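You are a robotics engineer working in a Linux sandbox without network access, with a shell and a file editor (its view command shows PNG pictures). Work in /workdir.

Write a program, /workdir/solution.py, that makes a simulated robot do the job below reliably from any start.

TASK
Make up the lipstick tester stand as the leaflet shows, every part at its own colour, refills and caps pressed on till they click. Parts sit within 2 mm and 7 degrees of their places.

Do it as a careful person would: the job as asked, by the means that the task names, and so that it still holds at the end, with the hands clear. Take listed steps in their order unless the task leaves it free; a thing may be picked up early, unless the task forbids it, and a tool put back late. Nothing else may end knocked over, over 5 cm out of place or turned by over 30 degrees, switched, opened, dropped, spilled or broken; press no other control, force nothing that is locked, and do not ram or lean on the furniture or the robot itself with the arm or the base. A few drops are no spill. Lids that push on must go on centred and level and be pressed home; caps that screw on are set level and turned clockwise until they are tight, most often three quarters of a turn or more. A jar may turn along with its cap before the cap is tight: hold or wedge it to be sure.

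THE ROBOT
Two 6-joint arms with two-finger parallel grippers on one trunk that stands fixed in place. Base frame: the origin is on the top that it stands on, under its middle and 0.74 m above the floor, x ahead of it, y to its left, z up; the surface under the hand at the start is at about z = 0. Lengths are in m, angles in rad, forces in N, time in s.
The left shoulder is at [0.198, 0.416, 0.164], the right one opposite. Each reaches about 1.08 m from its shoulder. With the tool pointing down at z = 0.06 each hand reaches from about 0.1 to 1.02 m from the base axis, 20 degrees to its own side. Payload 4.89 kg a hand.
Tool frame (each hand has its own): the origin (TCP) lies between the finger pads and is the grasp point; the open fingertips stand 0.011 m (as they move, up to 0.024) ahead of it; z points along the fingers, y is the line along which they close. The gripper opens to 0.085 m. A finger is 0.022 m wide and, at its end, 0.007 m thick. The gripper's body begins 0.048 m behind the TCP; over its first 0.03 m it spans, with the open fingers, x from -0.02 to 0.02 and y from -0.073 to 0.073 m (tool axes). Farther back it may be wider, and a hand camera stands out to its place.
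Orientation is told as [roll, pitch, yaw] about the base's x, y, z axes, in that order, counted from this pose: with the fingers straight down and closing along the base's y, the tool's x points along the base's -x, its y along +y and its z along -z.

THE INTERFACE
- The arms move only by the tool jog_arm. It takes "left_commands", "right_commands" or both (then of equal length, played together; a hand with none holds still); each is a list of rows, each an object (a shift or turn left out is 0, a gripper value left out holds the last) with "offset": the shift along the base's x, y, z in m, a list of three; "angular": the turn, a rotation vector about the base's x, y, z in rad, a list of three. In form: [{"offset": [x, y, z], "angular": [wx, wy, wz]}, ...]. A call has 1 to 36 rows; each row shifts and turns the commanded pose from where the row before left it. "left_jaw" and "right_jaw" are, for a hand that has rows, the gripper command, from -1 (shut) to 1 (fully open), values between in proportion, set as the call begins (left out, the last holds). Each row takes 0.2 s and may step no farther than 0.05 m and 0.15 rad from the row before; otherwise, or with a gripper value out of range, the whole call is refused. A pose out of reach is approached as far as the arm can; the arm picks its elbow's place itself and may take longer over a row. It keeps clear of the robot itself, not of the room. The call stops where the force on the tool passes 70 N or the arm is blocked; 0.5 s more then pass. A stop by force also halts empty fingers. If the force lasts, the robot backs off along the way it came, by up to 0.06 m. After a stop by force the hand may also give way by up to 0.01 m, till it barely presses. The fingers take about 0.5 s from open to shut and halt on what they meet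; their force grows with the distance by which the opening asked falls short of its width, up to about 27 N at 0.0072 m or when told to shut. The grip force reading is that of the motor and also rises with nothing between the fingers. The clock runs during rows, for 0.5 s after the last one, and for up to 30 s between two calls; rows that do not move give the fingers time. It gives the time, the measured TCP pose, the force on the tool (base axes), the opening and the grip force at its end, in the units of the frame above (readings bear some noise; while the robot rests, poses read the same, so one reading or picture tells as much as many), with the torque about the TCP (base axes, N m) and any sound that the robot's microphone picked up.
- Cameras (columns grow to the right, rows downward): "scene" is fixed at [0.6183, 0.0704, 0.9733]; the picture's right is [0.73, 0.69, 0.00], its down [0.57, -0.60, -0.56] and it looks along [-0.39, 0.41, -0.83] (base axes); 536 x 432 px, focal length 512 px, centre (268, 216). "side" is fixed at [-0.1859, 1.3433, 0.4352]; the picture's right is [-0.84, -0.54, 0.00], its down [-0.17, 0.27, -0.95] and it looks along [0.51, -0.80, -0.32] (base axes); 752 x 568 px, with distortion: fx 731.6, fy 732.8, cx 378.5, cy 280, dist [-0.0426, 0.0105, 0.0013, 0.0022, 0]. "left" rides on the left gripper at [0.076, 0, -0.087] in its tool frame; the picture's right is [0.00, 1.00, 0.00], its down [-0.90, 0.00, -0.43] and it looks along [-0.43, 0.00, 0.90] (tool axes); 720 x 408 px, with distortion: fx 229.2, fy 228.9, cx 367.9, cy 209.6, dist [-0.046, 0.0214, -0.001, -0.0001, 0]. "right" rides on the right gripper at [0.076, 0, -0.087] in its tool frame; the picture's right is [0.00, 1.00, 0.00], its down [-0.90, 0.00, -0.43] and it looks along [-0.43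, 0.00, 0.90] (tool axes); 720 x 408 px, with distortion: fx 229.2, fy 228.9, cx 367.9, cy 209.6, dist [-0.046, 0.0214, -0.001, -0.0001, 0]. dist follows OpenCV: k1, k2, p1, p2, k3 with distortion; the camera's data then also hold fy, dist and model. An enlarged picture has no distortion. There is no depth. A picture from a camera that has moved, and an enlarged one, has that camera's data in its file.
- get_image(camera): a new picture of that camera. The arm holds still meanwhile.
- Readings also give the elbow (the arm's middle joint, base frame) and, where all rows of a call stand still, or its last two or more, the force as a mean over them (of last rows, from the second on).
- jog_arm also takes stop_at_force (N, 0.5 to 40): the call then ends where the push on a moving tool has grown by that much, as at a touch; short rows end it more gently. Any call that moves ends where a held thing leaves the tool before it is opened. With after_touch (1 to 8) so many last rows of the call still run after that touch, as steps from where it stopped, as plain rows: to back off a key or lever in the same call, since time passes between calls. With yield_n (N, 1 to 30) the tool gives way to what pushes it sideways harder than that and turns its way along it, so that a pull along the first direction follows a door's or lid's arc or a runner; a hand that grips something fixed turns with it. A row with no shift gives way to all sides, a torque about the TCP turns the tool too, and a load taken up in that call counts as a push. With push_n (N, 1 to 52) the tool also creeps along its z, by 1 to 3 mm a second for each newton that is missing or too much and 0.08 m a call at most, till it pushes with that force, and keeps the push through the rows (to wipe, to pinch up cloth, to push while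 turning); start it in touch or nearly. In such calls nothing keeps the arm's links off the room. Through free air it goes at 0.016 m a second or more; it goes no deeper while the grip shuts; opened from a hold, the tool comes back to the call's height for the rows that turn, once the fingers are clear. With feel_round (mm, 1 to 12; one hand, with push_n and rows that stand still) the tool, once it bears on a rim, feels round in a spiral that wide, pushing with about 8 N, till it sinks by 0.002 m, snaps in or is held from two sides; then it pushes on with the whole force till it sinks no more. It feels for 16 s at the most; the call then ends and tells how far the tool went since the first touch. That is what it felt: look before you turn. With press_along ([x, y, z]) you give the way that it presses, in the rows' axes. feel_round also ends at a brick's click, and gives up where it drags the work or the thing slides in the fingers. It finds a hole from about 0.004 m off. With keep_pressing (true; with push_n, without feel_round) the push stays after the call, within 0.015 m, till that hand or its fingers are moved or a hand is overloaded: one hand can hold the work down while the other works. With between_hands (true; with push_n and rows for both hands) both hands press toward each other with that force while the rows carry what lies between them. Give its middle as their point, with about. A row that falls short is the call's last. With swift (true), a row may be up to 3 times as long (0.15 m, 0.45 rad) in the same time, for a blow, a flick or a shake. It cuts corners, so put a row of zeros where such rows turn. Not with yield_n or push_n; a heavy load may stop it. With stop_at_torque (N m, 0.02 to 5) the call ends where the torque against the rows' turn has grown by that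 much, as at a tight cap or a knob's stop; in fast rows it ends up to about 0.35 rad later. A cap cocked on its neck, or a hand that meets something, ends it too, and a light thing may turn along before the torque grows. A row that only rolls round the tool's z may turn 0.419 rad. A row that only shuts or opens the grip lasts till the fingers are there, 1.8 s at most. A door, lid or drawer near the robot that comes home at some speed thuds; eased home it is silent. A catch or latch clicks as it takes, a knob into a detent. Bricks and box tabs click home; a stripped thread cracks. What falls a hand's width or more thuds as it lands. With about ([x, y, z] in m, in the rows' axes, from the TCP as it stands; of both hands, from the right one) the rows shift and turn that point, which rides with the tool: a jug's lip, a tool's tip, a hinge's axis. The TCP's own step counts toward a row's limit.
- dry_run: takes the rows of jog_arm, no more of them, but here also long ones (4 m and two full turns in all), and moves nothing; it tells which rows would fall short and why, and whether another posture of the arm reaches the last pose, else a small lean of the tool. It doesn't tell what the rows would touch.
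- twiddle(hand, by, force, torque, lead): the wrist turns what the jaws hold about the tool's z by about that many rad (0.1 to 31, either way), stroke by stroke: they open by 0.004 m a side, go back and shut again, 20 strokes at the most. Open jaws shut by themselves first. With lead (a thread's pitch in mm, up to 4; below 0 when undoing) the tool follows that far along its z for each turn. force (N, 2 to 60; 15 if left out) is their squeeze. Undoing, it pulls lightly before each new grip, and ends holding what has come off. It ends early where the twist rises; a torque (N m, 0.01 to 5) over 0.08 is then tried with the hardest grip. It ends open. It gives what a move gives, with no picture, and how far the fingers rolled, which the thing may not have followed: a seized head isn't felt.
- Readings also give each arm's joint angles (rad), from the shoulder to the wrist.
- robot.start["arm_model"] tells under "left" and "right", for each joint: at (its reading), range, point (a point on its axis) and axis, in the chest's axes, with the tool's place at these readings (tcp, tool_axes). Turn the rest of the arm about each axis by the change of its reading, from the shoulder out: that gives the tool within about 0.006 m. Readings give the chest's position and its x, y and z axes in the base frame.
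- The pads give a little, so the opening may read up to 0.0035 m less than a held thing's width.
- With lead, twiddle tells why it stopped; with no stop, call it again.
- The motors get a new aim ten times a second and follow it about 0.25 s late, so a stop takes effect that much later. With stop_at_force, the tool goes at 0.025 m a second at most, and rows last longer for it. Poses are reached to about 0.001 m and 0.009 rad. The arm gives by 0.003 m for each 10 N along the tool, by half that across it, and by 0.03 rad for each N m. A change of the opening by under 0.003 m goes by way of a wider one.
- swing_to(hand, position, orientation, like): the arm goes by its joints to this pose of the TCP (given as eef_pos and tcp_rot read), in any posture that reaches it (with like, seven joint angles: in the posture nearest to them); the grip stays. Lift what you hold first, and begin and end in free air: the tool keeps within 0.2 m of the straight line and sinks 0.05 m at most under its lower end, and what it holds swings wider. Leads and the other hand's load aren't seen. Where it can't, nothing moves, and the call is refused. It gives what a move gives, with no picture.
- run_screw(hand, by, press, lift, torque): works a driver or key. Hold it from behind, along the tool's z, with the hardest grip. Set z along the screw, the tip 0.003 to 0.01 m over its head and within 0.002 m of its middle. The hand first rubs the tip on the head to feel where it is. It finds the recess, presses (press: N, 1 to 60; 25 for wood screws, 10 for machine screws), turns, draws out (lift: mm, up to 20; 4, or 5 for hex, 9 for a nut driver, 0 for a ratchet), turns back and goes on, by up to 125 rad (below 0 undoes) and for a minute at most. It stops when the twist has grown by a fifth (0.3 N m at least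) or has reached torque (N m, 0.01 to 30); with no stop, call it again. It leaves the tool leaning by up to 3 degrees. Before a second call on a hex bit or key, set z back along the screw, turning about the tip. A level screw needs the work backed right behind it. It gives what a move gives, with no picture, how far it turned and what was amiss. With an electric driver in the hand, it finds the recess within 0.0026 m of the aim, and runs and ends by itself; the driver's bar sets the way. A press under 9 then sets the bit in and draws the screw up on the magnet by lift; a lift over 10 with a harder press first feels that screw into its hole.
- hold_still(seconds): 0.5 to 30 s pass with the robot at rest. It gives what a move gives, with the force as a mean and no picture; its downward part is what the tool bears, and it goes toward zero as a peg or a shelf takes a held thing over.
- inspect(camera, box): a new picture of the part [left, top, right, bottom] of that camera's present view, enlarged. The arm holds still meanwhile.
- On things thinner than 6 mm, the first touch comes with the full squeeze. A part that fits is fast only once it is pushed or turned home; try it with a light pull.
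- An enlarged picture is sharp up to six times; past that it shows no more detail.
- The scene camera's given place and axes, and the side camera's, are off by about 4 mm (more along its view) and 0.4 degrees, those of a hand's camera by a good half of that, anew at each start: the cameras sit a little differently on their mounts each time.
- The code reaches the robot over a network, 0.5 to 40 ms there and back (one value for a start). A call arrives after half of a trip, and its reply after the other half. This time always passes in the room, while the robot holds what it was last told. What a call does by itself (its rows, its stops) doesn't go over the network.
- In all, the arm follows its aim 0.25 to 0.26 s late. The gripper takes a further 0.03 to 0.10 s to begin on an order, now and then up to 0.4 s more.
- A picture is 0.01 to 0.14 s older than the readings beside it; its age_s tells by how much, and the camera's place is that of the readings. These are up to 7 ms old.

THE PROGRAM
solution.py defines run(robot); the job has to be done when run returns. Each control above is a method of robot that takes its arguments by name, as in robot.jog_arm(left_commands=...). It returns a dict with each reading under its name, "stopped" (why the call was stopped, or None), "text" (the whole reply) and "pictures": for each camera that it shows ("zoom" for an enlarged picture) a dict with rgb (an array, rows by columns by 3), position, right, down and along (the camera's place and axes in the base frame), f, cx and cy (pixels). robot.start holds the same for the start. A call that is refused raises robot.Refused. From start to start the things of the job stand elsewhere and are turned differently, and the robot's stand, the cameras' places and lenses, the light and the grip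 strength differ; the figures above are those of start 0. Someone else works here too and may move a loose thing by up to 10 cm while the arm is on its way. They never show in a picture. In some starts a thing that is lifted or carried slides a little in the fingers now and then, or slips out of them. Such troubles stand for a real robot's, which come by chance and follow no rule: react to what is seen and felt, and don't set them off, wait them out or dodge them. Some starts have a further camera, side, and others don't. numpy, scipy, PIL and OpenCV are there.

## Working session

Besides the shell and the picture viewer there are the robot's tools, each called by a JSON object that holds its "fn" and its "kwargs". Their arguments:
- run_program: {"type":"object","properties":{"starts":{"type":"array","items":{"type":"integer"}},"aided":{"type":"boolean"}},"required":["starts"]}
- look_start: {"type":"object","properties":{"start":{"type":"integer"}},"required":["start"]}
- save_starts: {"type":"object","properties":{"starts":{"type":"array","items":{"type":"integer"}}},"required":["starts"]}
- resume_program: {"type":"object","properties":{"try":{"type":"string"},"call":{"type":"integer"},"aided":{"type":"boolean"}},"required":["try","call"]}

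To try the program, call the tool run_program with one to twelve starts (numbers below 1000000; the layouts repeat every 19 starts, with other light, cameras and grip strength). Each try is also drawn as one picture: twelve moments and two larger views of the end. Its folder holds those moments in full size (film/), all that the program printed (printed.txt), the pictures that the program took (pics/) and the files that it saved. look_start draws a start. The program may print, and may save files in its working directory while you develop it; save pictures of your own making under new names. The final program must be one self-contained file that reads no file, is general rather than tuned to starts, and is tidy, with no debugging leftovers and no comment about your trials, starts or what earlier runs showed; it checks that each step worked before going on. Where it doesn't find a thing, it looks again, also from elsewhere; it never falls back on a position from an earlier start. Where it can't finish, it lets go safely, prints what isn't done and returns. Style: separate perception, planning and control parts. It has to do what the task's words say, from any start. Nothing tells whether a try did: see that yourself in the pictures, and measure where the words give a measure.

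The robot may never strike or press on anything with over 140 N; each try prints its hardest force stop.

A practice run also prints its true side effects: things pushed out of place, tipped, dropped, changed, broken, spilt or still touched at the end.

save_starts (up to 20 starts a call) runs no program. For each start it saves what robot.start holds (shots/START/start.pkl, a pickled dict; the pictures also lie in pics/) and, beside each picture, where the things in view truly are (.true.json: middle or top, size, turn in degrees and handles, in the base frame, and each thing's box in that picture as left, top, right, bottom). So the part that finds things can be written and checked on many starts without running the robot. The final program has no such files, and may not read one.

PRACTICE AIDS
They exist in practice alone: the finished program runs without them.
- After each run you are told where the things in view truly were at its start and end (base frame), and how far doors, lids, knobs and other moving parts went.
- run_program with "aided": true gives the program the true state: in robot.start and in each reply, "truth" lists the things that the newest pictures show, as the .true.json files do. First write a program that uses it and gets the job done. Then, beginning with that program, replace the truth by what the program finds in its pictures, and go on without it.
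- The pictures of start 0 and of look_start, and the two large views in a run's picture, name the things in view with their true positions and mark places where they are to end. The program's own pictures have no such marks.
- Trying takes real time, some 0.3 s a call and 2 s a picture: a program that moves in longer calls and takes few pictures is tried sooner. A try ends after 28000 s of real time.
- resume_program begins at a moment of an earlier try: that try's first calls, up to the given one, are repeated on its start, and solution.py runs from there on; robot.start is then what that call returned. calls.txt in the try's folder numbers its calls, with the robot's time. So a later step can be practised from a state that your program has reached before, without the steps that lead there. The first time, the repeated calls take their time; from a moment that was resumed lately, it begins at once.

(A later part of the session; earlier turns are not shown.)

```bash
cd /workdir && cp dev/final_v1.py solution.py && cat src/e_map.py
```

```text
# The levels at which clutter is carved out, and what is assumed of it above them.
LEVELS = np.array([0.004, 0.015, 0.026, 0.04, 0.055, 0.07, 0.085, 0.1, 0.115])
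TALLEST, TALL_SLOPE, BOARD_AREA, WALL, DROP = 0.28, 2.0, 0.035, 1.0, 0.2

# The stiffness that keeps a fit from moving along a freedom.
FIRM = 60


def disc(radius):
    return cv2.getStructuringElement(cv2.MORPH_ELLIPSE, (2 * int(round(radius / TABLE_GRID.cell)) + 1,) * 2)


def footprint(points):
    """The cells of the table that lie under the hull of some points."""
    mask = np.zeros(TABLE_GRID.shape, np.uint8)
    cv2.fillConvexPoly(mask, np.int32(np.round(16 * cv2.convexHull(np.float32(TABLE_GRID.cells(points))))), 1, shift=4)
    return mask > 0


class Clutter:
    """How high things that are no part of the job may stand, carved out from where views show bare table."""

    def __init__(self, bases):
        self.bases = bases
        self.bare, self.sight = np.zeros((2, len(LEVELS)) + TABLE_GRID.shape, np.float32)

    def add(self, view, known):
        """Takes in a view; what lies behind the known things counts as bare."""
        bare = np.uint8(view["table"] > 0.4)
        for thing in known:
            if view.faces(thing.corners):
                grown = thing.corners + 0.005 * unit(thing.corners - thing.middle)
                cv2.fillConvexPoly(bare, cv2.convexHull(np.int32(view.project(grown))), 1)
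        bare = np.float32(cv2.erode(bare, np.ones((3, 3), np.uint8))) * view["open"]
        for k, level in enumerate(LEVELS):
            self.bare[k] += TABLE_GRID.warp(view, bare, level)
            self.sight[k] += TABLE_GRID.warp(view, view["open"], level)

    def maps(self, holder):
        """The heights, and the mask of free table.

        What is not seen bare, ahead or to the right, counts as clutter too. A large patch of it is a leaflet's board,
        which leans back; all beyond the table's far edge counts as wall.
        """
        free = self.bare > np.clip(0.3 * self.sight, 0.6, 2.6)
        free[:3] &= np.logical_and.accumulate(free[3::-1])[:0:-1]
        labels, _ = ndimage.label(cv2.morphologyEx(np.uint8(free[0]), cv2.MORPH_OPEN, disc(0.012)))
        table = labels == 1 + np.bincount(labels.ravel(), minlength=2)[1:].argmax()
        seen = np.array([TABLE_GRID.point(*cell) for cell in np.argwhere(table)[::7]])
        within = footprint(np.concatenate([seen, seen + X, seen - Y]))
        blocked = ~free[0] & (cv2.erode(np.uint8(within), disc(0.045)) > 0)
        for base in self.bases:
            blocked &= ~footprint(base + circle(0.11))
        if holder:
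            blocked &= ~footprint(carry(holder.pose, square(0.086, 0.03)))
        blocked = cv2.morphologyEx(np.uint8(blocked), cv2.MORPH_OPEN, np.ones((3, 3), np.uint8))
        off_table = ~cv2.dilate(np.uint8(table), disc(0.003)).astype(bool)
        inward = cv2.distanceTransform(np.uint8((blocked > 0) | off_table), cv2.DIST_L2, 3) * TABLE_GRID.cell
        hull = np.where(free.any(0), LEVELS[free.argmax(0)], np.minimum(LEVELS[-1] + TALL_SLOPE * inward, TALLEST))
        labels, _ = ndimage.label(blocked)
        board = (blocked > 0) & (np.bincount(labels.ravel())[labels] * TABLE_GRID.cell ** 2 > BOARD_AREA)
        front = ndimage.grey_closing(np.where(board.any(1), board.argmax(1), board.shape[1]), 41)
        behind = (np.arange(board.shape[1]) - front[:, None]) * TABLE_GRID.cell
        hull = np.where(board & (behind > -0.007), np.minimum(hull, 0.015 + TALL_SLOPE * behind), hull) * blocked
        for rows in range(-9, 10):
            aslant = behind.take(np.arange(len(behind)) + rows, 0, mode="clip")
            shaded = aslant > 4 * abs(rows) * TABLE_GRID.cell
            hull = np.maximum(hull, np.minimum(TALL_SLOPE * aslant, TALLEST) * shaded)
        walls = np.arange(TABLE_GRID.shape[1]) > np.percentile(np.nonzero(table)[1], 99.9) + 0.02 / TABLE_GRID.cell
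        return cv2.dilate(np.float32(hull + WALL * walls), disc(0.003)), table


@dataclass
class Scene:
    """All that is known of the table: the stand with the parts seated in it, the loose parts and the clutter."""
    stand: Thing
    colours: list
    clutter: np.ndarray
    table: np.ndarray
    rack: Thing = None
    holder: Thing = None
    loose: dict = field(default_factory=dict)
    seated: set = field(default_factory=set)
    rejected: list = field(default_factory=list)
    searched: list = field(default_factory=list)

    @property
    def edge_row(self):
        """The row of cells along the table's left edge."""
        return np.flatnonzero(self.table.sum(1) > 50).max()

    def seat(self, kind, colour):
        """A part as it stands when it is home."""
        x, y = (0, SLOT_Y) if kind == "sign" else (slot_x(self.colours.index(colour)), WELL_Y)
        return Thing(kind, colour, self.stand.pose @ frame((x, y, SEAT[kind])))

    def fixtures(self):
        return [self.stand] + [self.seat(*key) for key in sorted(self.seated)]

    def supports(self):
        return [thing for thing in (self.stand, self.rack) if thing]

    def over_seat(self, part):
        """Whether a part stands in its seat, home or not."""
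        offset = origin(part.pose) - origin(self.seat(*part.key).pose)
        return norm(offset[:2]) < 0.003 and offset[2] < MOUTH[part.kind] - SEAT[part.kind] - 0.004 and part.tilt < 0.085

    def topmost(self):
        """The seated parts that have no other seated on them."""
        above = {"case": "refill", "refill": "cap"}
        return [(kind, colour) for kind, colour in sorted(self.seated) if (above.get(kind), colour) not in self.seated]

    def clear(self, thing):
        """Drops what was taken for clutter in the place of a thing."""
        if self.clutter is not None:
            self.clutter[cv2.dilate(np.uint8(footprint(thing.corners)), disc(0.012)) > 0] = 0

    def is_news(self, part):
        """Whether a part is seen well, and either in a new place or better than before."""
        known = self.loose.get(part.key)
        return part.score > 0.5 and (not known or norm(part.middle - known.middle) > 0.012 or part.score > known.score + 0.05)

    def note(self, parts):
        """Takes in loose parts that new views show."""
        for part in parts:
            if part.key not in self.loose:
                self.clear(part)
            self.loose[part.key] = part
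            if part.kind == "sign" and abs(origin(part.pose)[2] - SIGN_FOOT) < 0.002 and part.tilt < 0.1:
                self.holder = Thing("holder", "", standing(origin(part.pose) * (1, 1, 0), bearing(part.pose[:3, 0])))

    def note_rack(self, rack):
        if rack:
            self.rack = rack
            self.clear(rack)

    def things(self, but=None):
        """All known things but one part, and but the refill that this part would cover."""
        covered = ("refill", but[1]) if but and but[0] == "cap" else None
        things = self.fixtures() + list(self.loose.values()) + [self.rack, self.holder]
        return [thing for thing in things if thing and thing.key not in (but, covered)]

    def relief(self, but=None):
        """The height of what stands on each cell of the table; beyond its left edge there is a drop."""
        heights = self.clutter.copy()
        beyond = heights[self.edge_row + 3:]
        beyond[beyond == 0] = -DROP
        for thing in self.things(but):
            for solid in SHAPES[thing.kind]:
                points = carry(thing.pose, solid.points)
                under = footprint(points)
                heights[under] = np.maximum(heights[under], points[:, 2].max())
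        return heights


def survey_scene(views, stand, colours, bases):
    """Builds the scene from views of the whole table."""
    rack, sign = find_rack(views), find_sign(views)
    scene = Scene(stand, colours, None, None, rack)
    scene.note(find_parts(views, scene) + ([sign] if sign else []))
    clutter = Clutter([base * (1, 1, 0) for base in bases])
    for view in views:
        clutter.add(view, [thing for thing in scene.things() if thing.kind not in ("sign", "holder")])
    scene.clutter, scene.table = clutter.maps(scene.holder)
    return scene


def pale_places(views, scene, point):
    """Groups of places round a point that are pale from all sides and belong to nothing known, the nearest first."""
    levels, heights, shares = np.array([0.003, 0.018, 0.033, 0.048, 0.063, 0.1]), scene.relief(SIGN), []
    searched = footprint(point + circle(0.24)) & (cv2.dilate(np.uint8(scene.table), disc(0.03)) > 0) & (scene.clutter < 0.03)
    for level in levels:
        sight = sum(TABLE_GRID.warp(v, v["open"], level) for v in views)
        share = np.float32(sum(TABLE_GRID.warp(v, v["pale"] * v["open"], level) for v in views) / np.maximum(sight, 2))
        shares.append((cv2.dilate(share, disc(0.006)) * searched * (heights < level + 0.008))[::4, ::4])
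    labels, count = ndimage.label(np.array(shares) > 0.55, np.ones((3, 3, 3)))
    depth, groups = ndimage.uniform_filter(np.array(shares), (1, 5, 5)), []
    for cells in (np.argwhere(labels == k + 1) for k in range(count)):
        best = cells[np.argsort(-depth[tuple(cells.T)])[:400]]
        if len(best) > 12:
            groups.append(np.array([TABLE_GRID.point(4 * row, 4 * column) + levels[k] * Z for k, row, column in best]))
    return sorted(groups, key=lambda places: norm(places - point).min())[:3]


def sign_guesses(places, views, count=4):
    """Unlike poses of the sign with its middle at one of some places, in which it just covers a pale patch."""
    yaw, tilt, roll = np.radians(combinations(range(0, 360, 12), range(0, 91, 10), (0, 12, -12, 90)))
    attitudes = Rotation.from_euler("ZXY", np.c_[yaw, tilt, roll][(tilt < 1.5) | (roll == 0)]).as_matrix()
    face = np.array([(x, 0, z) for x in (-0.06, -0.03, 0.03, 0.06) for z in (-0.04, 0, 0.04)])
    rim = np.array([(x, 0, z) for x in (-0.082, -0.05, 0.05, 0.082) for z in (-0.062, -0.03, 0.03, 0.062) if (abs(x) > 0.07) != (abs(z) > 0.05)])
    lowest = places[:, 2:] - 0.07 * abs(attitudes[:, 2, 0]) - 0.05 * abs(attitudes[:, 2, 2])
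    rows, columns = np.nonzero((lowest > -0.008) & ((lowest < 0.034) | (places[:, 2:] > 0.09)))
    poses, merits, found = frame(places[rows], attitudes[columns]), [], []
    for some in np.array_split(poses, len(poses) // 20000 + 1):
        inner, outer = carry(some, face), carry(some, rim)
        merits.append(sum((v.sample("pale", inner) - v.sample("table", inner)).mean(1) - 0.7 * v.sample("pale", outer).mean(1) for v in views))
    for pose in poses[np.argsort(-np.concatenate(merits))[:300]] @ frame(-HEIGHT["sign"] / 2 * Z):
        sign = Thing("sign", "", pose)
        if len(found) < count and all(norm(sign.corners[:, None] - other.corners).min(0).max() > 0.025 for other in found):
            found.append(sign)
    return found


def sign_as_it_rests(sign, views, others):
    """The sign with its round corners where the views show them, and flat on the table if it is nearly so."""
    def square_foot(way):
        tips = carry(way.pose, np.array([(x, 0, 0.0015) for x in (-0.0685, 0.0685)]))
        pale = [v.sample("pale", tips)[v.unhidden(tips, others, 0.001)] for v in views]
        return np.mean(np.concatenate(pale + [[0.5]]))
    sign = max(sign, turned_over(sign), key=lambda way: square_foot(way) + 2 * way.pose[2, 2] ** 3)
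    if abs(sign.corners[:, 2]).max() < 0.011:
        return fit_edges(replace(sign, pose=flat_sign(sign.middle, bearing(sign.pose[:3, 2]))), views, "xyw", others)
    return fit_edges(sign, views, "xyzts", others)


def find_fallen_sign(views, scene, point):
    """The header sign somewhere round a point, however it stands, leans or lies."""
    others, fits = scene.things(SIGN), []
    plain = [view.without([scene.rack.corners] if scene.rack else []) for view in views]
    for places in pale_places(plain, scene, point):
        for guess in sign_guesses(places, plain):
            rough = fit_shape(guess, plain, "xyzts", (0.008, 0.008, 0.005, 0.004, 0.003, 0.002, 0.001))
            sign = sign_as_it_rests(fit_edges(rough, views, "xyzts", others, (0.008, 0.005, 0.003)), views, others)
            shown = sum(view.unhidden(sign.corners, (), 0).mean() > 0.7 for view in views)
            if shown > 1 and sign.corners[:, 2].min() > -0.004 and scene.table[footprint(sign.middle + circle(0.04, 8))].any():
                fits.append(replace(sign, score=0.7 * sign.score + 0.3 * rough.score))
    return max(fits, key=lambda sign: sign.score, default=None)


def find_upturned_cap(colour, views, scene, point):
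    """A cap near a point that stands on its top, and so shows a grey body and a thin ring of colour; or None."""
    feet = point * (1, 1, 0) + np.mgrid[-0.02:0.021:0.002, -0.02:0.021:0.002, :1].reshape(3, -1).T
    body = feet[:, None] + np.concatenate([circle(0.009, 8) + height * Z for height in (0.02, HEIGHT["cap"])])
    grey = np.mean([view.sample("grey", body).mean(1) for view in views], 0)
    cap = turned_over(Thing("cap", colour, standing(feet[grey.argmax()])))
    cap = fit_edges(cap, views, "xy", scene.things(cap.key), (0.004, 0.002, 0.001))
    ring = {name: sum(view.sample(name, carry(cap.pose, circle(0.0104) + 0.043 * Z)).sum() for view in views) for name in COLOURS}
    return cap if cap.score > 0.6 and grey.max() > 0.8 and ring[colour] + 2 > 0.3 * max(ring.values()) else None


def leads(key, views, scene):
    """Places worth a close look for a missing part: spare spots of its colour, and new things on the bare table."""
    known, last, clutter = scene.things(key), scene.loose.get(key), Clutter([])
    for view in views:
        clutter.add(view, known)
    bare = cv2.erode(np.uint8(scene.table & (scene.clutter == 0)), disc(0.006)) > 0
    covered = bare & (clutter.sight[0] > 1.5) & (clutter.bare[0] < 0.25 * clutter.sight[0])
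    covered = cv2.morphologyEx(np.uint8(covered), cv2.MORPH_OPEN, disc(0.003))
    _, _, stats, middles = cv2.connectedComponentsWithStats(covered)
    found = [(TABLE_GRID.point(*middle[::-1]), min(area / (600 if key == SIGN else 40), 1)) for middle, area in zip(middles[1:], stats[1:, 4])]
    for point, near in spare_spots(views, key[1], known) if key != SIGN else ():
        old = scene.clutter[footprint(point + circle(0.012, 8))]
        if scene.table[footprint(point + circle(0.03, 8))].any() and old.min(initial=1) < 0.03:
            found.append((point * (1, 1, 0), 0.1 if old.any() else 0.5 + 0.15 * len(near)))
    if key == SIGN:
        signs = find_sign(views), last and find_fallen_sign(best_views(views, last.middle) or views, scene, last.middle)
        found = [(Thing(*key, flat_sign(point, 0.0)), merit) for point, merit in found]
        found += [(sign, 2.5 * sign.score) for sign in signs if sign]
    else:
        found = [(Thing("spot", "", frame(point)), merit) for point, merit in found]
    spots = []
    for spot, _ in sorted(found, key=lambda lead: (norm(lead[0].middle - last.middle) if last else 0) - lead[1]):
        if all(norm(spot.middle - other.middle) > 0.03 for other in spots + scene.searched):
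            spots.append(spot)
    return spots


def locate_stand(views, scene):
    """The stand wherever it may be in these views, or None."""
    stand = find_stand(views, scene.colours)[0]
    if stand:
        others = replace(scene, stand=stand).fixtures()[1:]
        stand = fit_edges(stand, best_views(views, stand.middle, 3) or views, "xyw", others, (0.005, 0.003, 0.0015))
    return stand if stand and stand.score > 0.35 else None


def hiding(scene, thing):
    """The known things that may hide some of this one."""
    return [other for other in scene.things() if other.key != thing.key and norm(other.middle - thing.middle) < 0.16]


def see_loose(part, view, scene, earlier=()):
    """A loose part as one close view shows it, or None if it is gone. Earlier views help to tell its ends apart."""
    free = posture(part)
    rough = fit_shape(part, [view], free.replace("z", "").replace("t", ""))
    seen = max((fit_edges(start, [view], free, hiding(scene, part)) for start in (part, rough)), key=lambda fit: fit.score)
    if "z" in free:
        seen = settled(seen, view.eye, scene.supports())
        seen = fit_edges(seen, [view], posture(seen).replace("z", ""), hiding(scene, part), (0.001, 0.0007))
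    there = seen.score > 0.6 or seen.score > 0.25 and Window(view, seen).likeness(seen, False) > 0.35
    return mouth_found(seen, [view, *earlier], hiding(scene, part)) if there else None


def fit_in_hand(part, view, moves, stiffness, reaches=(0.002, 0.0012, 0.0007)):
    """Fits a part between the pads, and scores it by the edges that a slide would shift."""
    part = fit_edges(part, [view], moves, (), reaches, stiffness)
    edges = Edges(part, view, 0.0012)
    telling = 0.05 + (edges.ways @ axes(part.pose).T @ view.tool[:3, 1]) ** 2
    found = np.minimum(2.5 * edges.weights, edges.trust) * np.exp(-(edges.errors(part.pose) / 3.5) ** 2)
    return replace(part, score=float(telling @ found / (telling @ edges.trust + 1)))


def see_gripped(part, view):
    """A part that the fingers have just closed on, and that still rests on its surface; None if it is not there."""
    closing = view.tool[:3, 1]
    moves = 0.001 * np.array([np.r_[closing, 0 * X], np.r_[unit(np.cross(closing, Z)), 0 * X], np.r_[Z, 0 * X]])
    starts = [replace(part, pose=nudged(part, far * moves[1])) for far in (0, -2.5, 2.5, -5, 5, -8, 8)]
    fits = [fit_in_hand(start, view, moves, (10, 1, FIRM)) for start in starts]
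    seen = max(fits, key=lambda fit: fit.score - 20 * norm(fit.middle - part.middle))
    return seen if seen.score > 0.5 else see_held(replace(seen, score=1.0), view)


def see_held(part, view):
    """A part in the fingers: it is where it was gripped, unless the view shows clearly that it slid or swung."""
    closing = view.tool[:3, 1]
    axis = max(part.pose[:3, 2], -view.tool[:3, 2], key=lambda way: abs(way @ closing) < 0.85)
    pivot, lever = np.cross(closing, part.middle - origin(view.tool)), norm(origin(part.pose) - origin(view.tool))
    moves = 0.001 * np.array([np.r_[closing, 0 * X], np.r_[axis, 0 * X], np.r_[np.cross(closing, axis), 0 * X], np.r_[pivot, closing] / lever])
    firm = fit_in_hand(part, view, moves, (10, FIRM, FIRM, FIRM), (0.001, 0.0007))
    if firm.score > max(part.score - 0.08, 0.6):
        return firm

    def best(start, move, offsets, stiffness):
        starts = (replace(start, pose=nudged(start, far * move)) for far in offsets)
        return max((fit_in_hand(start, view, moves, stiffness) for start in starts), key=lambda fit: fit.score)
    swings, loose = 3 * np.arange(-int(75 * lever), int(75 * lever) + 1), (10, 0.5, FIRM, 0.5)
    slid = best(part, moves[1], (0, -3, -6, -9, -13), (10, 0, FIRM, FIRM))
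    swung = max(best(part, moves[3], swings, loose), best(slid, moves[3], swings, loose), key=lambda fit: fit.score)
    swung = best(swung, moves[1], (0, -3, 3, -6), loose)
    anyhow = best(fit_shape(part, [view], moves), moves[2], (0, -2, 2), (10, 1, 1, 1))
    seen = max(zip((firm, slid, swung, anyhow), (0, 0.08, 0.15, 0.22)), key=lambda fit: fit[0].score - fit[1])[0]
    return seen if seen.score > 0.3 else None


def by_its_end(sign, view):
    """The sign, seen edge-on over the black stand, moved lengthwise till it ends where the picture darkens most."""
    eye, ring = carry(np.linalg.inv(sign.pose), view.eye[None])[0], SIGN_RING[:, [0, 2, 1]]
    outward, slides = np.sign(eye[0]) * X, np.arange(-0.008, 0.008, 0.0002)
    end = ring[np.argmax(unit(ring - eye) @ outward)]
    lines = carry(sign.pose, end + slides[:, None] * outward + np.array([-0.0007, 0, 0.0007])[:, None, None] * Y)
    light = np.log(view.sample("light", lines).mean(0) + 0.02)
    fall = -ndimage.gaussian_filter1d(light, 3, order=1) * (abs(slides) < 0.006)
    if unit(eye - end)[2] < 0.8 or fall.max() < 0.03 or not view.unhidden(lines[1], (), 0).all():
        return sign
    return replace(sign, pose=sign.pose @ frame(slides[fall.argmax()] * outward))


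def see_stand(view, scene, held=None):
    """The stand as one close view shows it: the known one if the view shows too little of it, None if it has moved."""
    others = scene.fixtures()[1:] + ([held] if held else [])
    stand = fit_edges(scene.stand, [view], "xyw", others, (0.003, 0.0015, 0.0008))
    marks = [carry(stand.pose, square(0.008, 0.004, slot_x(k), SWATCH_Y) + STAND_TOP * Z) for k in range(4)]
    coloured = np.concatenate([view.sample(colour, points)[view.unhidden(points, others, 0.002)] for colour, points in zip(scene.colours, marks)])
    if len(coloured) > 2 and coloured.mean() < 0.3:
        return None
    return stand if len(coloured) > 5 and stand.score > 0.6 else scene.stand


def ways_to_sit(seat):
    """Poses of a part in its seat: home or higher, and for the sign also leaning or with one end up on the rim."""
    poses = [shifted(seat.pose, up * Z) for up in (0, 0.004, 0.008, 0.012)]
    for side in (1, -1) if seat.kind == "sign" else ():
        poses += [seat.pose @ frame(0 * X, turn(side * lean * X)) for lean in (0.02, 0.04, 0.06)]
        poses += [seat.pose @ frame((side * far, 0, 0.0072), turn(-side * 0.103 * Y)) for far in (0.003, 0.0055, 0.008, 0.0105)]
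    return [replace(seat, pose=pose) for pose in poses]


def see_seated(key, views, scene):
    """A part as it stands in its seat, home or not; None if the views do not show it there."""
    seat = scene.seat(*key)
    others = [other for other in scene.fixtures() if other.key != key and other.key != ("refill", seat.colour)]
    alone = [[view] for view in views if key != SIGN or abs(unit(view.eye - seat.middle) @ seat.pose[:3, 1]) > 0.15]
    moves = freedoms(seat, "xyz")
    if key == SIGN:
        lean = 0.001 * np.r_[seat.pose[:3, 1], -2 * seat.pose[:3, 0] / HEIGHT["sign"]]
        moves = np.r_[moves, [lean]]
    for some in ([views] if len(views) > 1 else []) + alone:
        fits = [fit_edges(start, some, moves, others, stiffness=(20, 20, 0, 0.3)[:len(moves)]) for start in ways_to_sit(seat)]
        best = max(fits, key=lambda fit: fit.score - 10 * norm(fit.middle - seat.middle))
        if best.score > (0.5 if len(some) == len(views) else 0.58):
            return mouth_found(best, some, others)
    return None


def is_home(part, scene):
    """Whether a part was seen, upright and fully down in its seat."""
    return bool(part) and part.tilt < 0.025 and abs(part.middle - scene.seat(*part.key).middle).max() < 0.003
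```

```bash
cd /workdir && cat src/g_hand.py src/b_things.py; cat dev/rl.py; cat dev/lg.sh
```

```text
# ======================================================================================
# Control
# ======================================================================================

# Lengths of a row of jog_arm.
FAST, GENTLE, SLOW, CREEP = 0.045, 0.02, 0.005, 0.001

# The idle arm's first five joints.
PARKED = np.array([0.5, 0.0, 1.05, 2.62, np.pi / 2])


class Trouble(Exception):
    """A step did not go as planned; the robot has to look again."""


class Hand:
    """One arm with its gripper and its camera."""

    def __init__(self, robot, name):
        self.robot, self.name, self.arm = robot, name, Arm(name, robot.start)
        self.reply, self.clicked = robot.start, False
        self.aim = self.pose
        self.camera = Camera(robot.start["pictures"][name], self.pose)

    @property
    def pose(self):
        rotation = Rotation.from_euler("xyz", self.reply[self.name + "_tcp_rot"]).as_matrix() @ DOWN
        return frame(self.reply[self.name + "_eef_pos"], rotation)

    @property
    def q(self):
        return np.array(self.reply[self.name + "_joint angles"])[Arm.JOINTS]

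    @property
    def opening(self):
        return self.reply[self.name + "_gripper_width"]

    @property
    def force(self):
        return np.array(self.reply[self.name + "_force"])

    def play(self, rows, **options):
        """Runs rows of jog_arm; tells whether they ran to their end."""
        for first in range(0, len(rows), 36):
            try:
                self.reply = self.robot.jog_arm(**{self.name + "_commands": rows[first:first + 36]}, **options)
            except self.robot.Refused as refusal:
                self.aim = self.pose
                raise Trouble("a move was refused") from refusal
            self.clicked |= any(sound in str(self.reply.get("heard")) for sound in ("snap", "click"))
            if self.reply["stopped"] or any("out of reach" in key for key in self.reply):
                self.aim = self.pose
                return False
        return True

    def rows_along(self, path, step):
        """Rows of even length that lead from the present aim through the poses of a path."""
        poses = np.concatenate([self.aim[None], path])
        shifts, turns = np.diff(origin(poses), axis=0), rotvec(axes(poses[1:]) @ np.swapaxes(axes(poses[:-1]), 1, 2))
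        done = np.r_[0, np.cumsum(np.maximum(norm(shifts) / step, norm(turns) / min(0.14, 0.03 + 4 * step)) + 1e-9)]
        at = np.interp(np.linspace(0, done[-1], int(done[-1]) + 2), done, np.arange(len(poses)))
        leg = np.minimum(at.astype(int), len(path) - 1)
        share = (at - leg)[:, None]
        places, rotations = origin(poses[leg]) + share * shifts[leg], turn(share * turns[leg]) @ axes(poses[leg])
        self.aim = path[-1]
        offsets, spins = np.diff(places, axis=0), rotvec(rotations[1:] @ np.swapaxes(rotations[:-1], 1, 2))
        return [{"offset": offset.tolist(), "angular": spin.tolist()} for offset, spin in zip(offsets, spins)]

    def travel(self, legs):
        """Moves through free air, gently on the legs up and down and fast across; tells whether it arrived."""
        rows = []
        for k, leg in enumerate(legs):
            rows += self.rows_along(leg, FAST if k == 1 else GENTLE) + [{}]
        miss = norm(origin(self.pose) - origin(self.aim)) if self.play(rows) else np.inf
        if miss > 0.003:
            self.aim = self.pose
        return miss < 0.012

    def swing(self, *goals):
        """Moves through free air by the joints."""
        stops = self.arm.joints(np.array([self.aim, *goals]))
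        path = self.arm.links(np.concatenate([np.linspace(a, b, 30)[1:] for a, b in zip(stops, stops[1:])]))["pose"]
        return self.play(self.rows_along(path, FAST) + [{}])

    def shift_to(self, goal, step, **options):
        """Moves straight to a pose, and learns from where the tool ends how it follows its aim."""
        arrived = self.play(self.rows_along(goal[None], step), **options)
        miss = origin(self.pose) - origin(goal)
        if arrived and step <= SLOW and norm(self.force) < 4:
            self.aim = frame(origin(goal) + (0.3 if norm(miss) < 0.003 else 1) * miss, axes(self.pose))
        return arrived

    def feel_round(self):
        """With the held part bearing on a rim, feels round for the hole."""
        self.play([{}] * 3, push_n=8, feel_round=5, press_along=[0, 0, -1])
        self.aim = self.pose

    def drag(self, path):
        """Leads the tool through some poses while it presses down on what lies under it, and lifts it off."""
        self.play([{}] * 3 + self.rows_along(path, 2 * SLOW), push_n=14, press_along=[0, 0, -1], stop_at_force=25)
        self.play([{"offset": [0, 0, GENTLE]}] * 2 + [{}])
        self.aim = self.pose

    def set_opening(self, opening):
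        self.play([{}, {}], **{self.name + "_jaw": float(np.clip(2 * opening / FULL_OPENING - 1, -1, 1))})

    def view(self, points=None):
        """A new picture: the whole one, or enlarged round some points of the room."""
        if points is None:
            picture = self.robot.get_image(camera=self.name)["pictures"][self.name]
        else:
            picture = self.robot.inspect(camera=self.name, box=self.box_round(points))["pictures"]["zoom"]
        return View(picture, self.pose, self.opening, self.camera, self.arm.capsules(self.q)[:5])

    def box_round(self, points):
        """The part of the camera's picture that holds some points of the room."""
        picture = self.robot.start["pictures"][self.name]
        size = np.array(picture["rgb"].shape[1::-1])
        inside = carry(np.linalg.inv(self.pose), points) - CAMERA_EYE
        seen = inside @ self.camera.mount
        pixels = picture["f"] * seen[:, :2] / np.maximum(seen[:, 2:], 0.02) + (picture["cx"], picture["cy"])
        low, high = np.clip(pixels.min(0) - 14, 0, size), np.clip(pixels.max(0) + 14, 0, size)
        half = size / 2 * np.clip(((high - low) / size).max(), 0.33, 0.95)
        middle = np.clip((low + high) / 2, half, size - half)
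        return [int(v) for v in np.r_[middle - half, middle + half]]


COLOURS = ("red", "orange", "pink", "purple")
SIGN = ("sign", "")
STEPS = [[(kind, colour) for colour in COLOURS] for kind in ("case", "refill", "cap")] + [[SIGN]]

# In the stand's frame: the wells' spacing, and the rows of the swatches, the wells and the sign's slot.
PITCH, SWATCH_Y, WELL_Y, SLOT_Y = 0.046, -0.038, -0.012, 0.036
STAND_TOP, WELL_FLOOR = 0.026, 0.012

# "display" is the stand with all that is in it, and "spot" a place to be looked at.
HEIGHT = {"stand": STAND_TOP, "case": 0.036, "refill": 0.063, "cap": 0.048, "sign": 0.100,
          "holder": 0.018, "rack": 0.028, "display": 0.1, "spot": 0.04}
WIDTH = {"case": 0.022, "refill": 0.016, "cap": 0.021, "sign": 0.004}

# The height of a part's foot when it is home, and as it enters its seat.
SEAT = {"case": WELL_FLOOR, "refill": 0.028, "cap": 0.050, "sign": WELL_FLOOR}
MOUTH = {"case": STAND_TOP, "refill": 0.048, "cap": 0.092, "sign": STAND_TOP}

# How loose parts rest: the sign in its holder, a refill in its rack, and the tilt of a refill that lies on its collar.
SIGN_FOOT, RACK_FLOOR = 0.005, 0.008
FLAT_REFILL = np.radians(97)


def slot_x(index):
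    return (index - 1.5) * PITCH


# The things as convex solids, from the foot up. A thing's frame lies in the middle of its foot.
SHAPES = {
    "case": [Prism(square(0.011, 0.011), 0, 0.036, "colour", "colour")],
    "refill": [Prism(circle(0.0075), 0, 0.020, "gold", "gold"), Prism(circle(0.0105), 0.020, 0.022, "gold", "gold"),
               Prism(circle(0.008), 0.022, 0.041, "gold", "gold"), Prism(circle(0.0061), 0.041, 0.059, "colour")],
    "cap": [Prism(circle(0.0105), 0, 0.044, "clear"), Prism(circle(0.0097), 0.044, 0.048, "colour")],
    "sign": [Prism(square(0.070, 0.002), 0, 0.100, "pale", "pale")],
    "holder": [Prism(square(0.078, 0.022), 0, 0.018, "brown", "brown")],
    "rack": [Prism(square(0.048, 0.048), 0, 0.028, "pale", "pale")],
    "stand": [Prism(square(0.100, 0.050), 0, STAND_TOP, "clear", "clear")],
    "display": [Prism(square(0.100, 0.050), 0, 0.1)],
    "spot": [Prism(circle(0.06, 8), 0, 0.04)],
}

# The sign's outline: a square foot and two round upper corners.
SIGN_RING = np.concatenate([[(-0.07, 0, 0), (0.07, 0, 0)],
                            circle(0.01, 24)[:7] + (0.06, 0.09, 0), circle(0.01, 24)[6:13] + (-0.06, 0.09, 0)])

# The solids and painted faces whose edges show sharply in a close picture.
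OUTLINES = {
    "case": [Prism(square(0.011, 0.011), 0.0004, 0.0348, "colour", "colour")],
    "refill": [Prism(circle(0.0076), 0.0015, 0.020, "gold", "gold"), *SHAPES["refill"][1:3], Prism(circle(0.0061), 0.0425, 0.059, "colour")],
    "cap": [Prism(circle(0.0106), -0.0003, 0.0406, "clear"), Prism(circle(0.0107), 0.0406, 0.0455, "colour"),
            Prism(circle(0.0091), 0.048, 0.048, None, "colour")],
    "upturned cap": [Prism(circle(0.0106), -0.0003, 0.0406, "plain", "plain")],
    "sign": [Plate(SIGN_RING, -0.002, 0.002, "plain", "plain")],
    "rack": SHAPES["rack"],
    "stand": [Prism(square(0.012, 0.007, slot_x(k), SWATCH_Y), STAND_TOP, STAND_TOP, None, "any") for k in range(4)]
             + [Prism(square(0.100, 0.050), STAND_TOP, STAND_TOP, None, "clear")],
}


@dataclass(eq=False)
class Thing:
    """A thing at a pose, with a score from 0 to 1 for how well the pictures bear it out."""
    kind: str
    colour: str
    pose: np.ndarray
    score: float = 0.0

    @property
    def key(self):
        return self.kind, self.colour

    @property
    def middle(self):
        return origin(self.pose) + self.pose[:3, 2] * HEIGHT[self.kind] / 2

    @property
    def tilt(self):
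        return np.arccos(np.clip(self.pose[2, 2], -1, 1))

    @property
    def outlines(self):
        return OUTLINES["upturned cap" if self.kind == "cap" and self.tilt > 2.8 else self.kind]

    @property
    def corners(self):
        return carry(self.pose, np.concatenate([solid.points for solid in SHAPES[self.kind]]))

    @property
    def ends(self):
        return origin(self.pose), 2 * self.middle - origin(self.pose)

    def skin(self, spacing):
        return carry(self.pose, np.concatenate([solid.skin(spacing) for solid in SHAPES[self.kind]]))

    def contains(self, point, margin):
        inside = carry(np.linalg.inv(self.pose), point[None])[0]
        return any((solid.normals @ inside - solid.bounds).max() < margin for solid in SHAPES[self.kind])

    def hides(self, eye, points, margin):
        inside = carry(np.linalg.inv(self.pose), np.r_[eye[None], points])
        return np.any([solid.hides(inside[0], inside[1:], margin) for solid in SHAPES[self.kind]], 0)


def standing(position, yaw=0.0):
    return frame(position, turn(np.multiply.outer(yaw, Z)))


def flat_sign(middle, yaw):
    """Pose of the sign as it lies on the table with its top toward this heading."""
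    return standing(middle * (1, 1, 0), yaw) @ frame((-HEIGHT["sign"] / 2, 0, WIDTH["sign"] / 2), np.array([Y, Z, X]).T)


def along(foot, axis):
    """Pose of a thing with its axis this way and its y level."""
    across = unit(np.cross(Z, axis)) if abs(axis[2]) < 0.9999 else Y
    return frame(foot, np.stack([np.cross(across, axis), across, axis], -1))
import sys,pickle,cv2,glob,numpy as np
sys.path.insert(0,'/workdir'); sys.path.insert(0,'/workdir/dev')
import core as c
from lib import overlay,tname,mont
def unplain(x):
    if isinstance(x,tuple) and len(x)==2 and x[0] in('Thing','Scene') and isinstance(x[1],dict):
        f={k:unplain(v) for k,v in x[1].items()}; o=object.__new__(getattr(c,x[0])); o.__dict__.update(f); return o
    if isinstance(x,dict): return {k:unplain(v) for k,v in x.items()}
    return type(x)(unplain(v) for v in x) if isinstance(x,(list,tuple)) else x
def decode(p): return cv2.imread(p['file'])[...,::-1].copy() if 'file' in p else cv2.imdecode(p['rgb'],1)
class Run:
    def __init__(s,name):
        s.name=name
        d=pickle.load(open(glob.glob(f'/workdir/runs/{name}*/rec.pkl')[0] if not name[-1].isdigit() else f'/workdir/runs/{name}/rec.pkl','rb')); s.calls,s.start=d['calls'],d['start']; s.events=unplain(d['events'])
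        F=sorted(glob.glob(f'/workdir/runs/{name}/pics/*.png'),key=lambda f:int(f.split('/')[-1].split('_')[0])); F=[f for f in F if not f.split('/')[-1].startswith('000')]
        P=[p for _,_,r in s.calls for p in r['pictures'].values()]
        if len(F)==len(P):
            for f,p in zip(F,P): p['file']=f
    def pic(s,n,cam=None):
        P=s.calls[n-1][2]['pictures']; p=dict(P[cam] if cam else list(P.values())[0]); p['rgb']=decode(p); return p
    def view(s,e):
        cam=object.__new__(c.Camera); cam.__dict__.update(e[4][2]); return c.View(s.pic(e[1]),e[4][0],e[4][1],cam)
    def views(s,e):
        cam=object.__new__(c.Camera); cam.__dict__.update(e[4][2]); arm=c.Arm('left',s.start); return [c.View(s.pic(n),t,o,cam,arm.capsules(arm.joints(t))[:5]) for n,t,o in e[6]]
    def scene(s,e):
        import zlib; sc=[x for x in e[2] if isinstance(x,c.Scene)][0]; sc.clutter,sc.table=pickle.loads(zlib.decompress(pickle.load(open(f'/workdir/runs/{s.name}/maps.pkl','rb')))); return sc
    def ev(s,name,n=None): return [e for e in s.events if e[0]==name and (n is None or e[1]==n)]
class Done(Exception): pass
class Fake:
    """Plays the recorded replies back, whatever is asked."""
    def __init__(s,R,upto): s.R,s.n,s.upto,s.start=R,0,upto,R.start
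    class Refused(Exception): pass
    def __getattr__(s,name):
        def call(**k):
            if s.n>=s.upto: raise Done()
            n,_,r=s.R.calls[s.n]; s.n+=1
            if n!=name: raise Done('diverged at %d: %s/%s'%(s.n,name,n))
            return dict(r,pictures={a:dict(p,rgb=decode(p)) for a,p in r['pictures'].items()})
        return call
def replay(name,upto,mod=c):
    R=Run(name); job=mod.Job(Fake(R,upto))
    try: job.work()
    except (Done,mod.Trouble) as e: print("done",e)
    return R,job
#!/bin/sh
# lg.sh RUN FROM TO : log lines in a range of calls
awk -v a=$2 -v b=$3 '{n=substr($1,2)+0; if(n>=a&&n<=b) print}' /workdir/runs/$1/log.txt | sed "s/{'stop_at_force': \([0-9.]*\)}/f\1/; s/  */ /g; s/ tilt / t/" | cut -c1-${4:-170}
```

```bash
cd /workdir && cat src/d_fine.py
```

```text
# The least contrast of a case's bore, and the pixels per metre from which a view counts as close.
FAINTEST_BORE, CLOSE_SCALE = 0.19, 1500


class Edges:
    """Points on the visible edges of a thing in one view, each with the place where the picture has that edge."""

    def __init__(self, thing, view, reach, others=()):
        self.view = view
        eye = carry(np.linalg.inv(thing.pose), view.eye[None])[0]
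        points, ways, inward, paints = [], [], [], []
        for solid in thing.outlines:
            for start, end, into in solid.edges(eye):
                fewest = 12 if thing.kind == "sign" and start[1] != end[1] else 1
                count = int(np.clip(norm(end - start) / 0.0015, fewest, 24))
                for share in (np.arange(count) + 1) / (count + 1):
                    points.append(start + share * (end - start))
                    ways.append(unit(end - start))
                    inward.append(into)
                    paints.append((solid.side or solid.ends).replace("colour", thing.colour))
        points, ways, inward, paints = map(np.array, (points, ways, inward, paints))
        places = carry(thing.pose, points)
        pixels = view.project(places)
        keep = view.unhidden(places, others, 0.001) & (places[:, 2] > -0.003)
        for solid in SHAPES[thing.kind] if thing.kind == "refill" else ():
            keep &= ~solid.hides(eye, points, -0.0002)
        if thing.kind == "refill":
            keep &= points[:, 2] < 0.054
        self.points, self.paints, pixels, places = points[keep], paints[keep], pixels[keep], places[keep]
        self.ways = ways[keep]
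        way, into = (view.project(places + 1e-4 * v[keep] @ axes(thing.pose).T) - pixels for v in (ways, inward))
        self.normals = unit(way)[:, ::-1] * (1, -1)
        self.normals *= np.where(dot(self.normals, into) > 0, -1, 1)[:, None]
        self.scale = view.scale(thing.middle)
        self.search(pixels, unit(way), norm(into) > 0, max(reach * self.scale, 1.5))

    def search(self, pixels, ways, sided, reach):
        """Looks along each normal for the strongest step that has the right paint on its inner side."""
        steps = np.arange(-np.ceil(reach) - 3, np.ceil(reach) + 3.1, 0.5)
        line = pixels[:, None] + steps[:, None] * self.normals[:, None]

        def along_normals(image):
            if not len(line):
                return line[..., 0]
            return np.mean([cv2.remap(image, np.float32(line + side * ways[:, None]), None, cv2.INTER_LINEAR,
                                      borderMode=cv2.BORDER_REPLICATE) for side in (-1.5, 0, 1.5)], 0)
        slope = ndimage.gaussian_filter1d(np.atleast_3d(along_normals(self.view.balanced())), 1.5, axis=1, order=1)
        strength = 2 * norm(slope)
        liking = np.ones_like(strength)
        for paint in set(self.paints[sided]) & {*COLOURS, "any", "pale"}:
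            rows = sided & (self.paints == paint)
            cover = along_normals(self.view[paint])[rows]
            liking[rows, 5:-5] = 0.1 + np.clip(cover[:, :-10] - cover[:, 10:], 0, 1)
        peaks = (strength >= np.roll(strength, 1, 1)) & (strength >= np.roll(strength, -1, 1)) & (abs(steps) <= reach)
        merit = peaks * np.sqrt(strength) * liking * np.exp(-(steps / reach) ** 2)
        rows, best = np.arange(len(pixels)), np.clip(merit.argmax(1), 1, len(steps) - 2)
        before, here, after = (strength[rows, best + k] for k in (-1, 0, 1))
        offsets = steps[best] + 0.25 * np.clip((after - before) / np.maximum(2 * here - before - after, 1e-6), -1, 1)
        self.targets = pixels + offsets[:, None] * self.normals
        self.trust = np.where(np.isin(self.paints, ("gold", "clear")), 0.4, 1.0)
        self.weights = self.trust * ramp(here, 0.008, 0.03) * np.minimum(liking[rows, best] + 0.1, 1)
        self.weights *= merit[rows, best] > 0

    def errors(self, pose):
        """Distances from the thing's edges at this pose to those found, in units of their likely error."""
        misses = self.view.project(carry(pose, self.points)) - self.targets
        return dot(misses, self.normals) / (0.3 + 0.00012 * self.scale)


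def solve(errors, weights, count, priors):
    """Robust least squares for a few unknowns near zero, each held loosely by its prior spread."""
    x = np.zeros(count)
    base = errors(x)
    slope = np.array([errors(0.1 * step) - base for step in np.eye(count)]) / 0.1
    for softness in (6, 4, 2.5, 1.5, 1.5, 1.5):
        w = weights / (1 + ((base + x @ slope) / softness) ** 2)
        x = -np.linalg.solve((slope * w) @ slope.T + np.diag(np.broadcast_to(priors, count) ** -2.0), (slope * w) @ base)
    return x


def fit_edges(thing, views, free, others=(), reaches=(0.002, 0.0012, 0.0007), stiffness=0.0):
    """Moves a thing until its edges lie on those in the views; its score is the share of them that do.

    A stiffness, one for each freedom, holds it near to where it began.
    """
    moved = 0.0
    for reach in reaches:
        found = [Edges(thing, view, reach, others) for view in views]
        moves = freedoms(thing, free) if isinstance(free, str) else free

        def errors(x):
            return np.concatenate([edges.errors(nudged(thing, x @ moves)) for edges in found] + [0.1 * (moved + x)])
        weights = np.concatenate([edges.weights for edges in found])
        step = solve(errors, np.r_[weights, 100 * np.broadcast_to(stiffness, len(moves))], len(moves), 2.0)
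        score = (weights * (abs(errors(step)[:len(weights)]) < 2)).sum() / (sum(edges.trust.sum() for edges in found) + 3)
        thing, moved = replace(thing, pose=nudged(thing, step @ moves), score=float(score)), moved + step
    return thing


def calibrate(camera, stand, views, others=()):
    """Finds the camera's true seat on the hand from views of the stand at rest; gives the stand's pose too."""
    for reach in (0.005, 0.003, 0.002, 0.001, 0.001):
        found = [Edges(stand, view, reach, others) for view in views]
        moves, offset, twist = freedoms(stand, "xyw"), camera.offset, camera.twist

        def errors(x):
            camera.offset, camera.twist = offset + 0.001 * x[3:6], twist + 0.002 * x[6:]
            pose = nudged(stand, x[:3] @ moves)
            seat = np.r_[(camera.offset - camera.told) / 0.002, camera.twist / 0.004]
            return np.concatenate([edges.errors(pose) for edges in found] + [seat])
        step = solve(errors, np.concatenate([edges.weights for edges in found] + [np.full(6, 8.0)]), 9, 10.0)
        errors(step)
        stand = replace(stand, pose=nudged(stand, step[:3] @ moves))
    return stand


def find_rack(views):
    """The white rack for refills, if there is one."""
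    sight = sum(TABLE_GRID.warp(v, v["open"], HEIGHT["rack"]) for v in views)
    white = sum(TABLE_GRID.warp(v, v["pale"] * v["open"], HEIGHT["rack"]) for v in views)
    white = np.float32(white / np.maximum(sight, 2))
    spot = cv2.blur(white, (25, 25)) - 1.5 * cv2.blur(white, (61, 61))
    peaks = np.argwhere((spot == ndimage.maximum_filter(spot, 31)) & (spot > 0.15))
    racks = []
    for peak in sorted(peaks, key=lambda p: -spot[tuple(p)])[:4]:
        centre = TABLE_GRID.point(*peak)
        near = best_views(views, centre)
        for yaw in np.radians([0, 30, 60]) if len(near) > 1 else ():
            guess = Thing("rack", "", standing(centre, yaw))
            rough = fit_shape(guess, near, "xyw", (0.008, 0.008, 0.005, 0.004, 0.002, 0.002, 0.0))
            rack = fit_edges(rough, near[:3], "xyw", reaches=(0.005, 0.003, 0.002))
            if rack.score > 0.3 and max(Window(view, rack).table_round(rack) for view in near) > 0.3:
                racks.append(replace(rack, score=(rough.score + rack.score) / 2))
    return max((rack for rack in racks if rack.score > 0.4), key=lambda rack: rack.score, default=None)


def floors(point, supports):
    """The heights at which a thing may rest at this place."""
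    found, covered = [], False
    for support in supports:
        inside = carry(np.linalg.inv(support.pose), point[None])[0, :2]
        beyond = (abs(inside) - SHAPES[support.kind][0].ring[0, :2]).max()
        if beyond < 0:
            found.append(HEIGHT[support.kind])
        if support.kind == "rack" and beyond < 0.015:
            found.append(RACK_FLOOR)
        if support.kind == "stand" and any(norm(inside - (slot_x(k), WELL_Y)) < 0.012 for k in range(4)):
            found.append(WELL_FLOOR)
        covered |= beyond < -0.012
    return found if covered else found + [0.0]


def settled(refill, eye, supports):
    """A refill moved along the line of sight until it rests on the nearest surface, flat if it is nearly so."""
    lowest = refill.corners[:, 2].min()
    floor = min(floors(refill.middle, supports), key=lambda floor: abs(floor - lowest))
    if abs(floor - lowest) > 0.008:
        return refill
    if abs(refill.tilt - FLAT_REFILL) < 0.22:
        way = np.sin(FLAT_REFILL) * unit(refill.pose[:3, 2] * (1, 1, 0)) + np.cos(FLAT_REFILL) * Z
        refill = replace(refill, pose=along(refill.middle - HEIGHT["refill"] / 2 * way, way))
    sight = refill.middle - eye
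    return replace(refill, pose=shifted(refill.pose, sight * (floor - refill.corners[:, 2].min()) / sight[2]))


def bore_contrast(case, views, others=()):
    """How much darker the darkest of a case's mouth is than its rim, in the views that face it."""
    mouth = np.r_[circle(0.003, 8), circle(0.006, 12), circle(0.0088, 12), square(0.0085, 0.0085)]
    points = carry(case.pose, mouth + 0.0355 * Z)
    contrasts = []
    for view in views:
        if unit(view.eye - case.middle) @ case.pose[:3, 2] > 0.3 and view.unhidden(points, others, 0.001).all():
            light = view.sample("light", points)
            contrasts.append(1 - np.percentile(light[:20], 15) / max(np.percentile(light[20:], 60), 0.025))
    return np.mean(contrasts) if contrasts else FAINTEST_BORE


def mouth_found(part, views, others=()):
    """A part as it is; a case turned end for end if the views show that its mouth is at the other end."""
    if part.kind != "case":
        return part
    return max(part, turned_over(part), key=lambda case: bore_contrast(case, views, others))


def body_way(point, views, paint, reach, tilts, floor):
    """The direction from a part's foot to its coloured end, read from the paint of its body, and how sure that is."""
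    tilts, headings = np.meshgrid(np.radians(tilts), np.radians(np.arange(0, 360, 12)))
    ways = (np.sin(tilts)[..., None] * heading(headings) + np.cos(tilts)[..., None] * Z).reshape(-1, 3)
    share = np.mean([v.sample(paint, point - ways[:, None] * np.linspace(0.014, reach, 6)[:, None]).mean(1) for v in views], 0)
    share *= point[2] - reach * ways[:, 2] > floor - 0.003
    return ways[share.argmax()], share.max()


def guesses(colour, point, views, floor):
    """The cases and caps that a spot of colour may belong to."""
    foot, height = point * (1, 1, 0) + floor * Z, point[2] - floor
    found = []
    if 0.008 < height < 0.036:
        found += [Thing("case", colour, standing(foot, yaw)) for yaw in np.radians([0, 30, 60])]
    if 0.003 < height < 0.02:
        found += [Thing("case", colour, along(foot + 0.011 * Z - 0.018 * way, way)) for way in heading(np.radians([0, 45, 90, 135]))]
    if 0.034 < height < 0.06:
        found.append(Thing("cap", colour, standing(foot)))
    if -0.004 < height < 0.022:
        way, share = body_way(point, views, "grey", 0.04, [90], floor)
        if share > 0.3:
            found.append(Thing("cap", colour, along(foot + 0.0105 * Z - 0.045 * way, way)))
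    if -0.004 < height < 0.012:
        found.append(turned_over(Thing("cap", colour, standing(foot))))
    return found


def posture(part):
    """The freedoms that a loose part has in the way that it stands, lies or leans."""
    upright, level = abs(part.pose[2, 2]) > 1 - 1e-9, abs(part.pose[2, 2]) < 1e-9
    if part.kind == "refill" and not (upright and origin(part.pose)[2] < 0.004) and abs(part.tilt - FLAT_REFILL) > 1e-6:
        return "xyzt"
    if part.kind == "sign" and not upright:
        return ""
    if part.kind in ("case", "cap") and not upright and not level:
        return "xy"
    return "xy" if part.kind in ("cap", "refill") and upright else "xyw"


def turned_over(part):
    return replace(part, pose=part.pose @ frame(HEIGHT[part.kind] * Z, DOWN))


def colour_share(part, views):
    """How much of the colour that the views show on a part's painted end is its own."""
    end = SHAPES[part.kind][-1].points
    points = carry(part.pose, (end + end.mean(0)) / 2)
    amounts = {colour: sum(v.sample(colour, points).sum() for v in views) for colour in COLOURS}
    return amounts[part.colour] / (sum(amounts.values()) + 1e-3)


def recognise(guess, views, supports):
    """Fits a guess to the views and scores it by its colours and by its edges.

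    A leaning refill scores less; so does, from afar, a case or cap that is not upright or shows no bore.
    """
    part = fit_shape(guess, views, "xyzt" if guess.kind == "refill" else posture(guess))
    if part.score < 0.2:
        return part
    shape_score = part.score
    if part.kind == "refill" and part.tilt < 0.35:
        floor = min(floors(part.middle, supports), key=lambda floor: abs(floor - origin(part.pose)[2]))
        part = replace(part, pose=standing(part.middle * (1, 1, 0) + floor * Z))
    part = fit_edges(part, views[:3], posture(part), reaches=(0.003, 0.002))
    part = settled(part, views[0].eye, supports) if part.kind == "refill" else mouth_found(part, views)
    score = (shape_score + part.score) / 2 * ramp(colour_share(part, views), 0.1, 0.6)
    if part.kind == "refill":
        score *= 1 if part.tilt < 0.15 or abs(part.tilt - FLAT_REFILL) < 0.01 else 0.85
    elif views[0].scale(part.middle) < CLOSE_SCALE:
        score *= 1 if part.tilt < 0.3 else 0.8
        score *= 0.5 + 0.5 * ramp(bore_contrast(part, views), 0.2, 0.5) if part.kind == "case" else 1
    return replace(part, score=float(score))


def leaning(kind, colour, point, views):
    """A case or cap that may lean in any way, fitted round a spot of its colour in close views."""
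    turns = Rotation.random(250 if kind == "case" else 120, random_state=0).as_matrix()
    reach, free = (HEIGHT[kind] / 2, "xyzts") if kind == "case" else (HEIGHT[kind] - 0.002, "xyzt")
    fits = [Thing(kind, colour, frame(point - reach * way[:, 2], way)) for way in turns]
    fits = [part for part in fits if part.corners[:, 2].min() > -0.008]
    windows = [Window(view, Thing(kind, colour, standing(point - reach * Z)), 0.03) for view in views]
    fits.sort(key=lambda part: sum(norm(window.mismatch(kind, part.pose, 0.002)) ** 2 for window in windows))
    fits = sorted((fit_shape(part, views, free, (0.003, 0.002, 0.001)) for part in fits[:12]), key=lambda part: -part.score)
    for rough in (fit_shape(part, views, free, (0.001, 0.001, 0.0, 0.0)) for part in fits[:3] if part.score > 0.15):
        part = mouth_found(fit_edges(rough, views, free, reaches=(0.003, 0.002, 0.002)), views)
        handicap = 0.035 if kind == "case" and abs(np.sin(2 * part.tilt)) > 0.5 else 0.1
        if part.corners[:, 2].min() > -0.002:
            score = (rough.score + part.score) / 2 * ramp(colour_share(part, views), 0.1, 0.6)
            yield replace(part, score=score - handicap)


def spare_spots(views, colour, known):
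    """The spots of one colour that belong to none of the known things, each with the nearest views of it."""
    for point, seen_in in colour_spots(views, colour):
        if not any(thing.contains(point, 0.004) for thing in known):
            nearest, patch = best_views(views, point, 4), point + circle(0.002, 6)
            if max(COLOURS, key=lambda name: sum(v.sample(name, patch).sum() for v in nearest)) == colour:
                yield point, seen_in[:5]


def candidates(views, fixtures, supports):
    """All that may be a loose case, refill or cap in the views."""
    swatches = [carry(fixtures[0].pose, square(0.013, 0.008, slot_x(k), SWATCH_Y) + STAND_TOP * Z) for k in range(4)]
    for colour in COLOURS:
        for point, near in spare_spots(views, colour, fixtures):
            heights = set(floors(point, supports))
            for floor in heights - {RACK_FLOOR}:
                for guess in guesses(colour, point, near, floor):
                    if floor or max(Window(view, guess).table_round(guess) for view in near) > 0.3:
                        yield recognise(guess, near, supports)
            for floor in heights | {0.0}:
                way, share = body_way(point, near, "gold", 0.046, [0, 20, 45, 65, 80, 95], floor)
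                if floor == RACK_FLOOR and abs(point[2] - floor - 0.05) < 0.015:
                    yield recognise(Thing("refill", colour, standing(point * (1, 1, 0) + floor * Z)), near, supports)
                elif share > 0.25:
                    yield recognise(Thing("refill", colour, along(point - 0.05 * way, way)), near, supports)
            if near[0].scale(point) > CLOSE_SCALE:
                yield from leaning("case", colour, point, [view.without(swatches) for view in near])
                yield from leaning("cap", colour, point, near)


def shown_whole(part, views):
    return sum(view.unhidden(part.corners, (), 0).all() for view in views) > 1


def find_parts(views, scene):
    """The loose cases, refills and caps that the views show: at most one of each sort, and one in each place."""
    def merit(part):
        known = scene.loose.get(part.key)
        expected = bool(known) and norm(known.middle - part.middle) < 0.008
        rejected = sum(other.key == part.key and norm(np.subtract(other.ends, part.ends)).max() < 0.015 for other in scene.rejected)
        return max(part.score - 0.2 + 0.1 * expected - 0.15 * rejected, 0) ** 2

    parts = [part for part in candidates(views, scene.fixtures(), scene.supports()) if part.score > 0.25 and part.key not in scene.seated]
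    keys, places, best = sorted({part.key for part in parts}), [], {}
    for part in sorted(parts, key=lambda part: -part.score):
        place = next((k for k, other in enumerate(places) if segment_distance(part.middle, *other.ends) < 0.016), len(places))
        places += [part] * (place == len(places))
        best.setdefault((place, keys.index(part.key)), part)
    merits = np.zeros((len(places), len(keys)))
    for cell, part in best.items():
        merits[cell] = merit(part)
    return [best[cell] for cell in zip(*linear_sum_assignment(merits, maximize=True)) if merits[cell] > 0]
```

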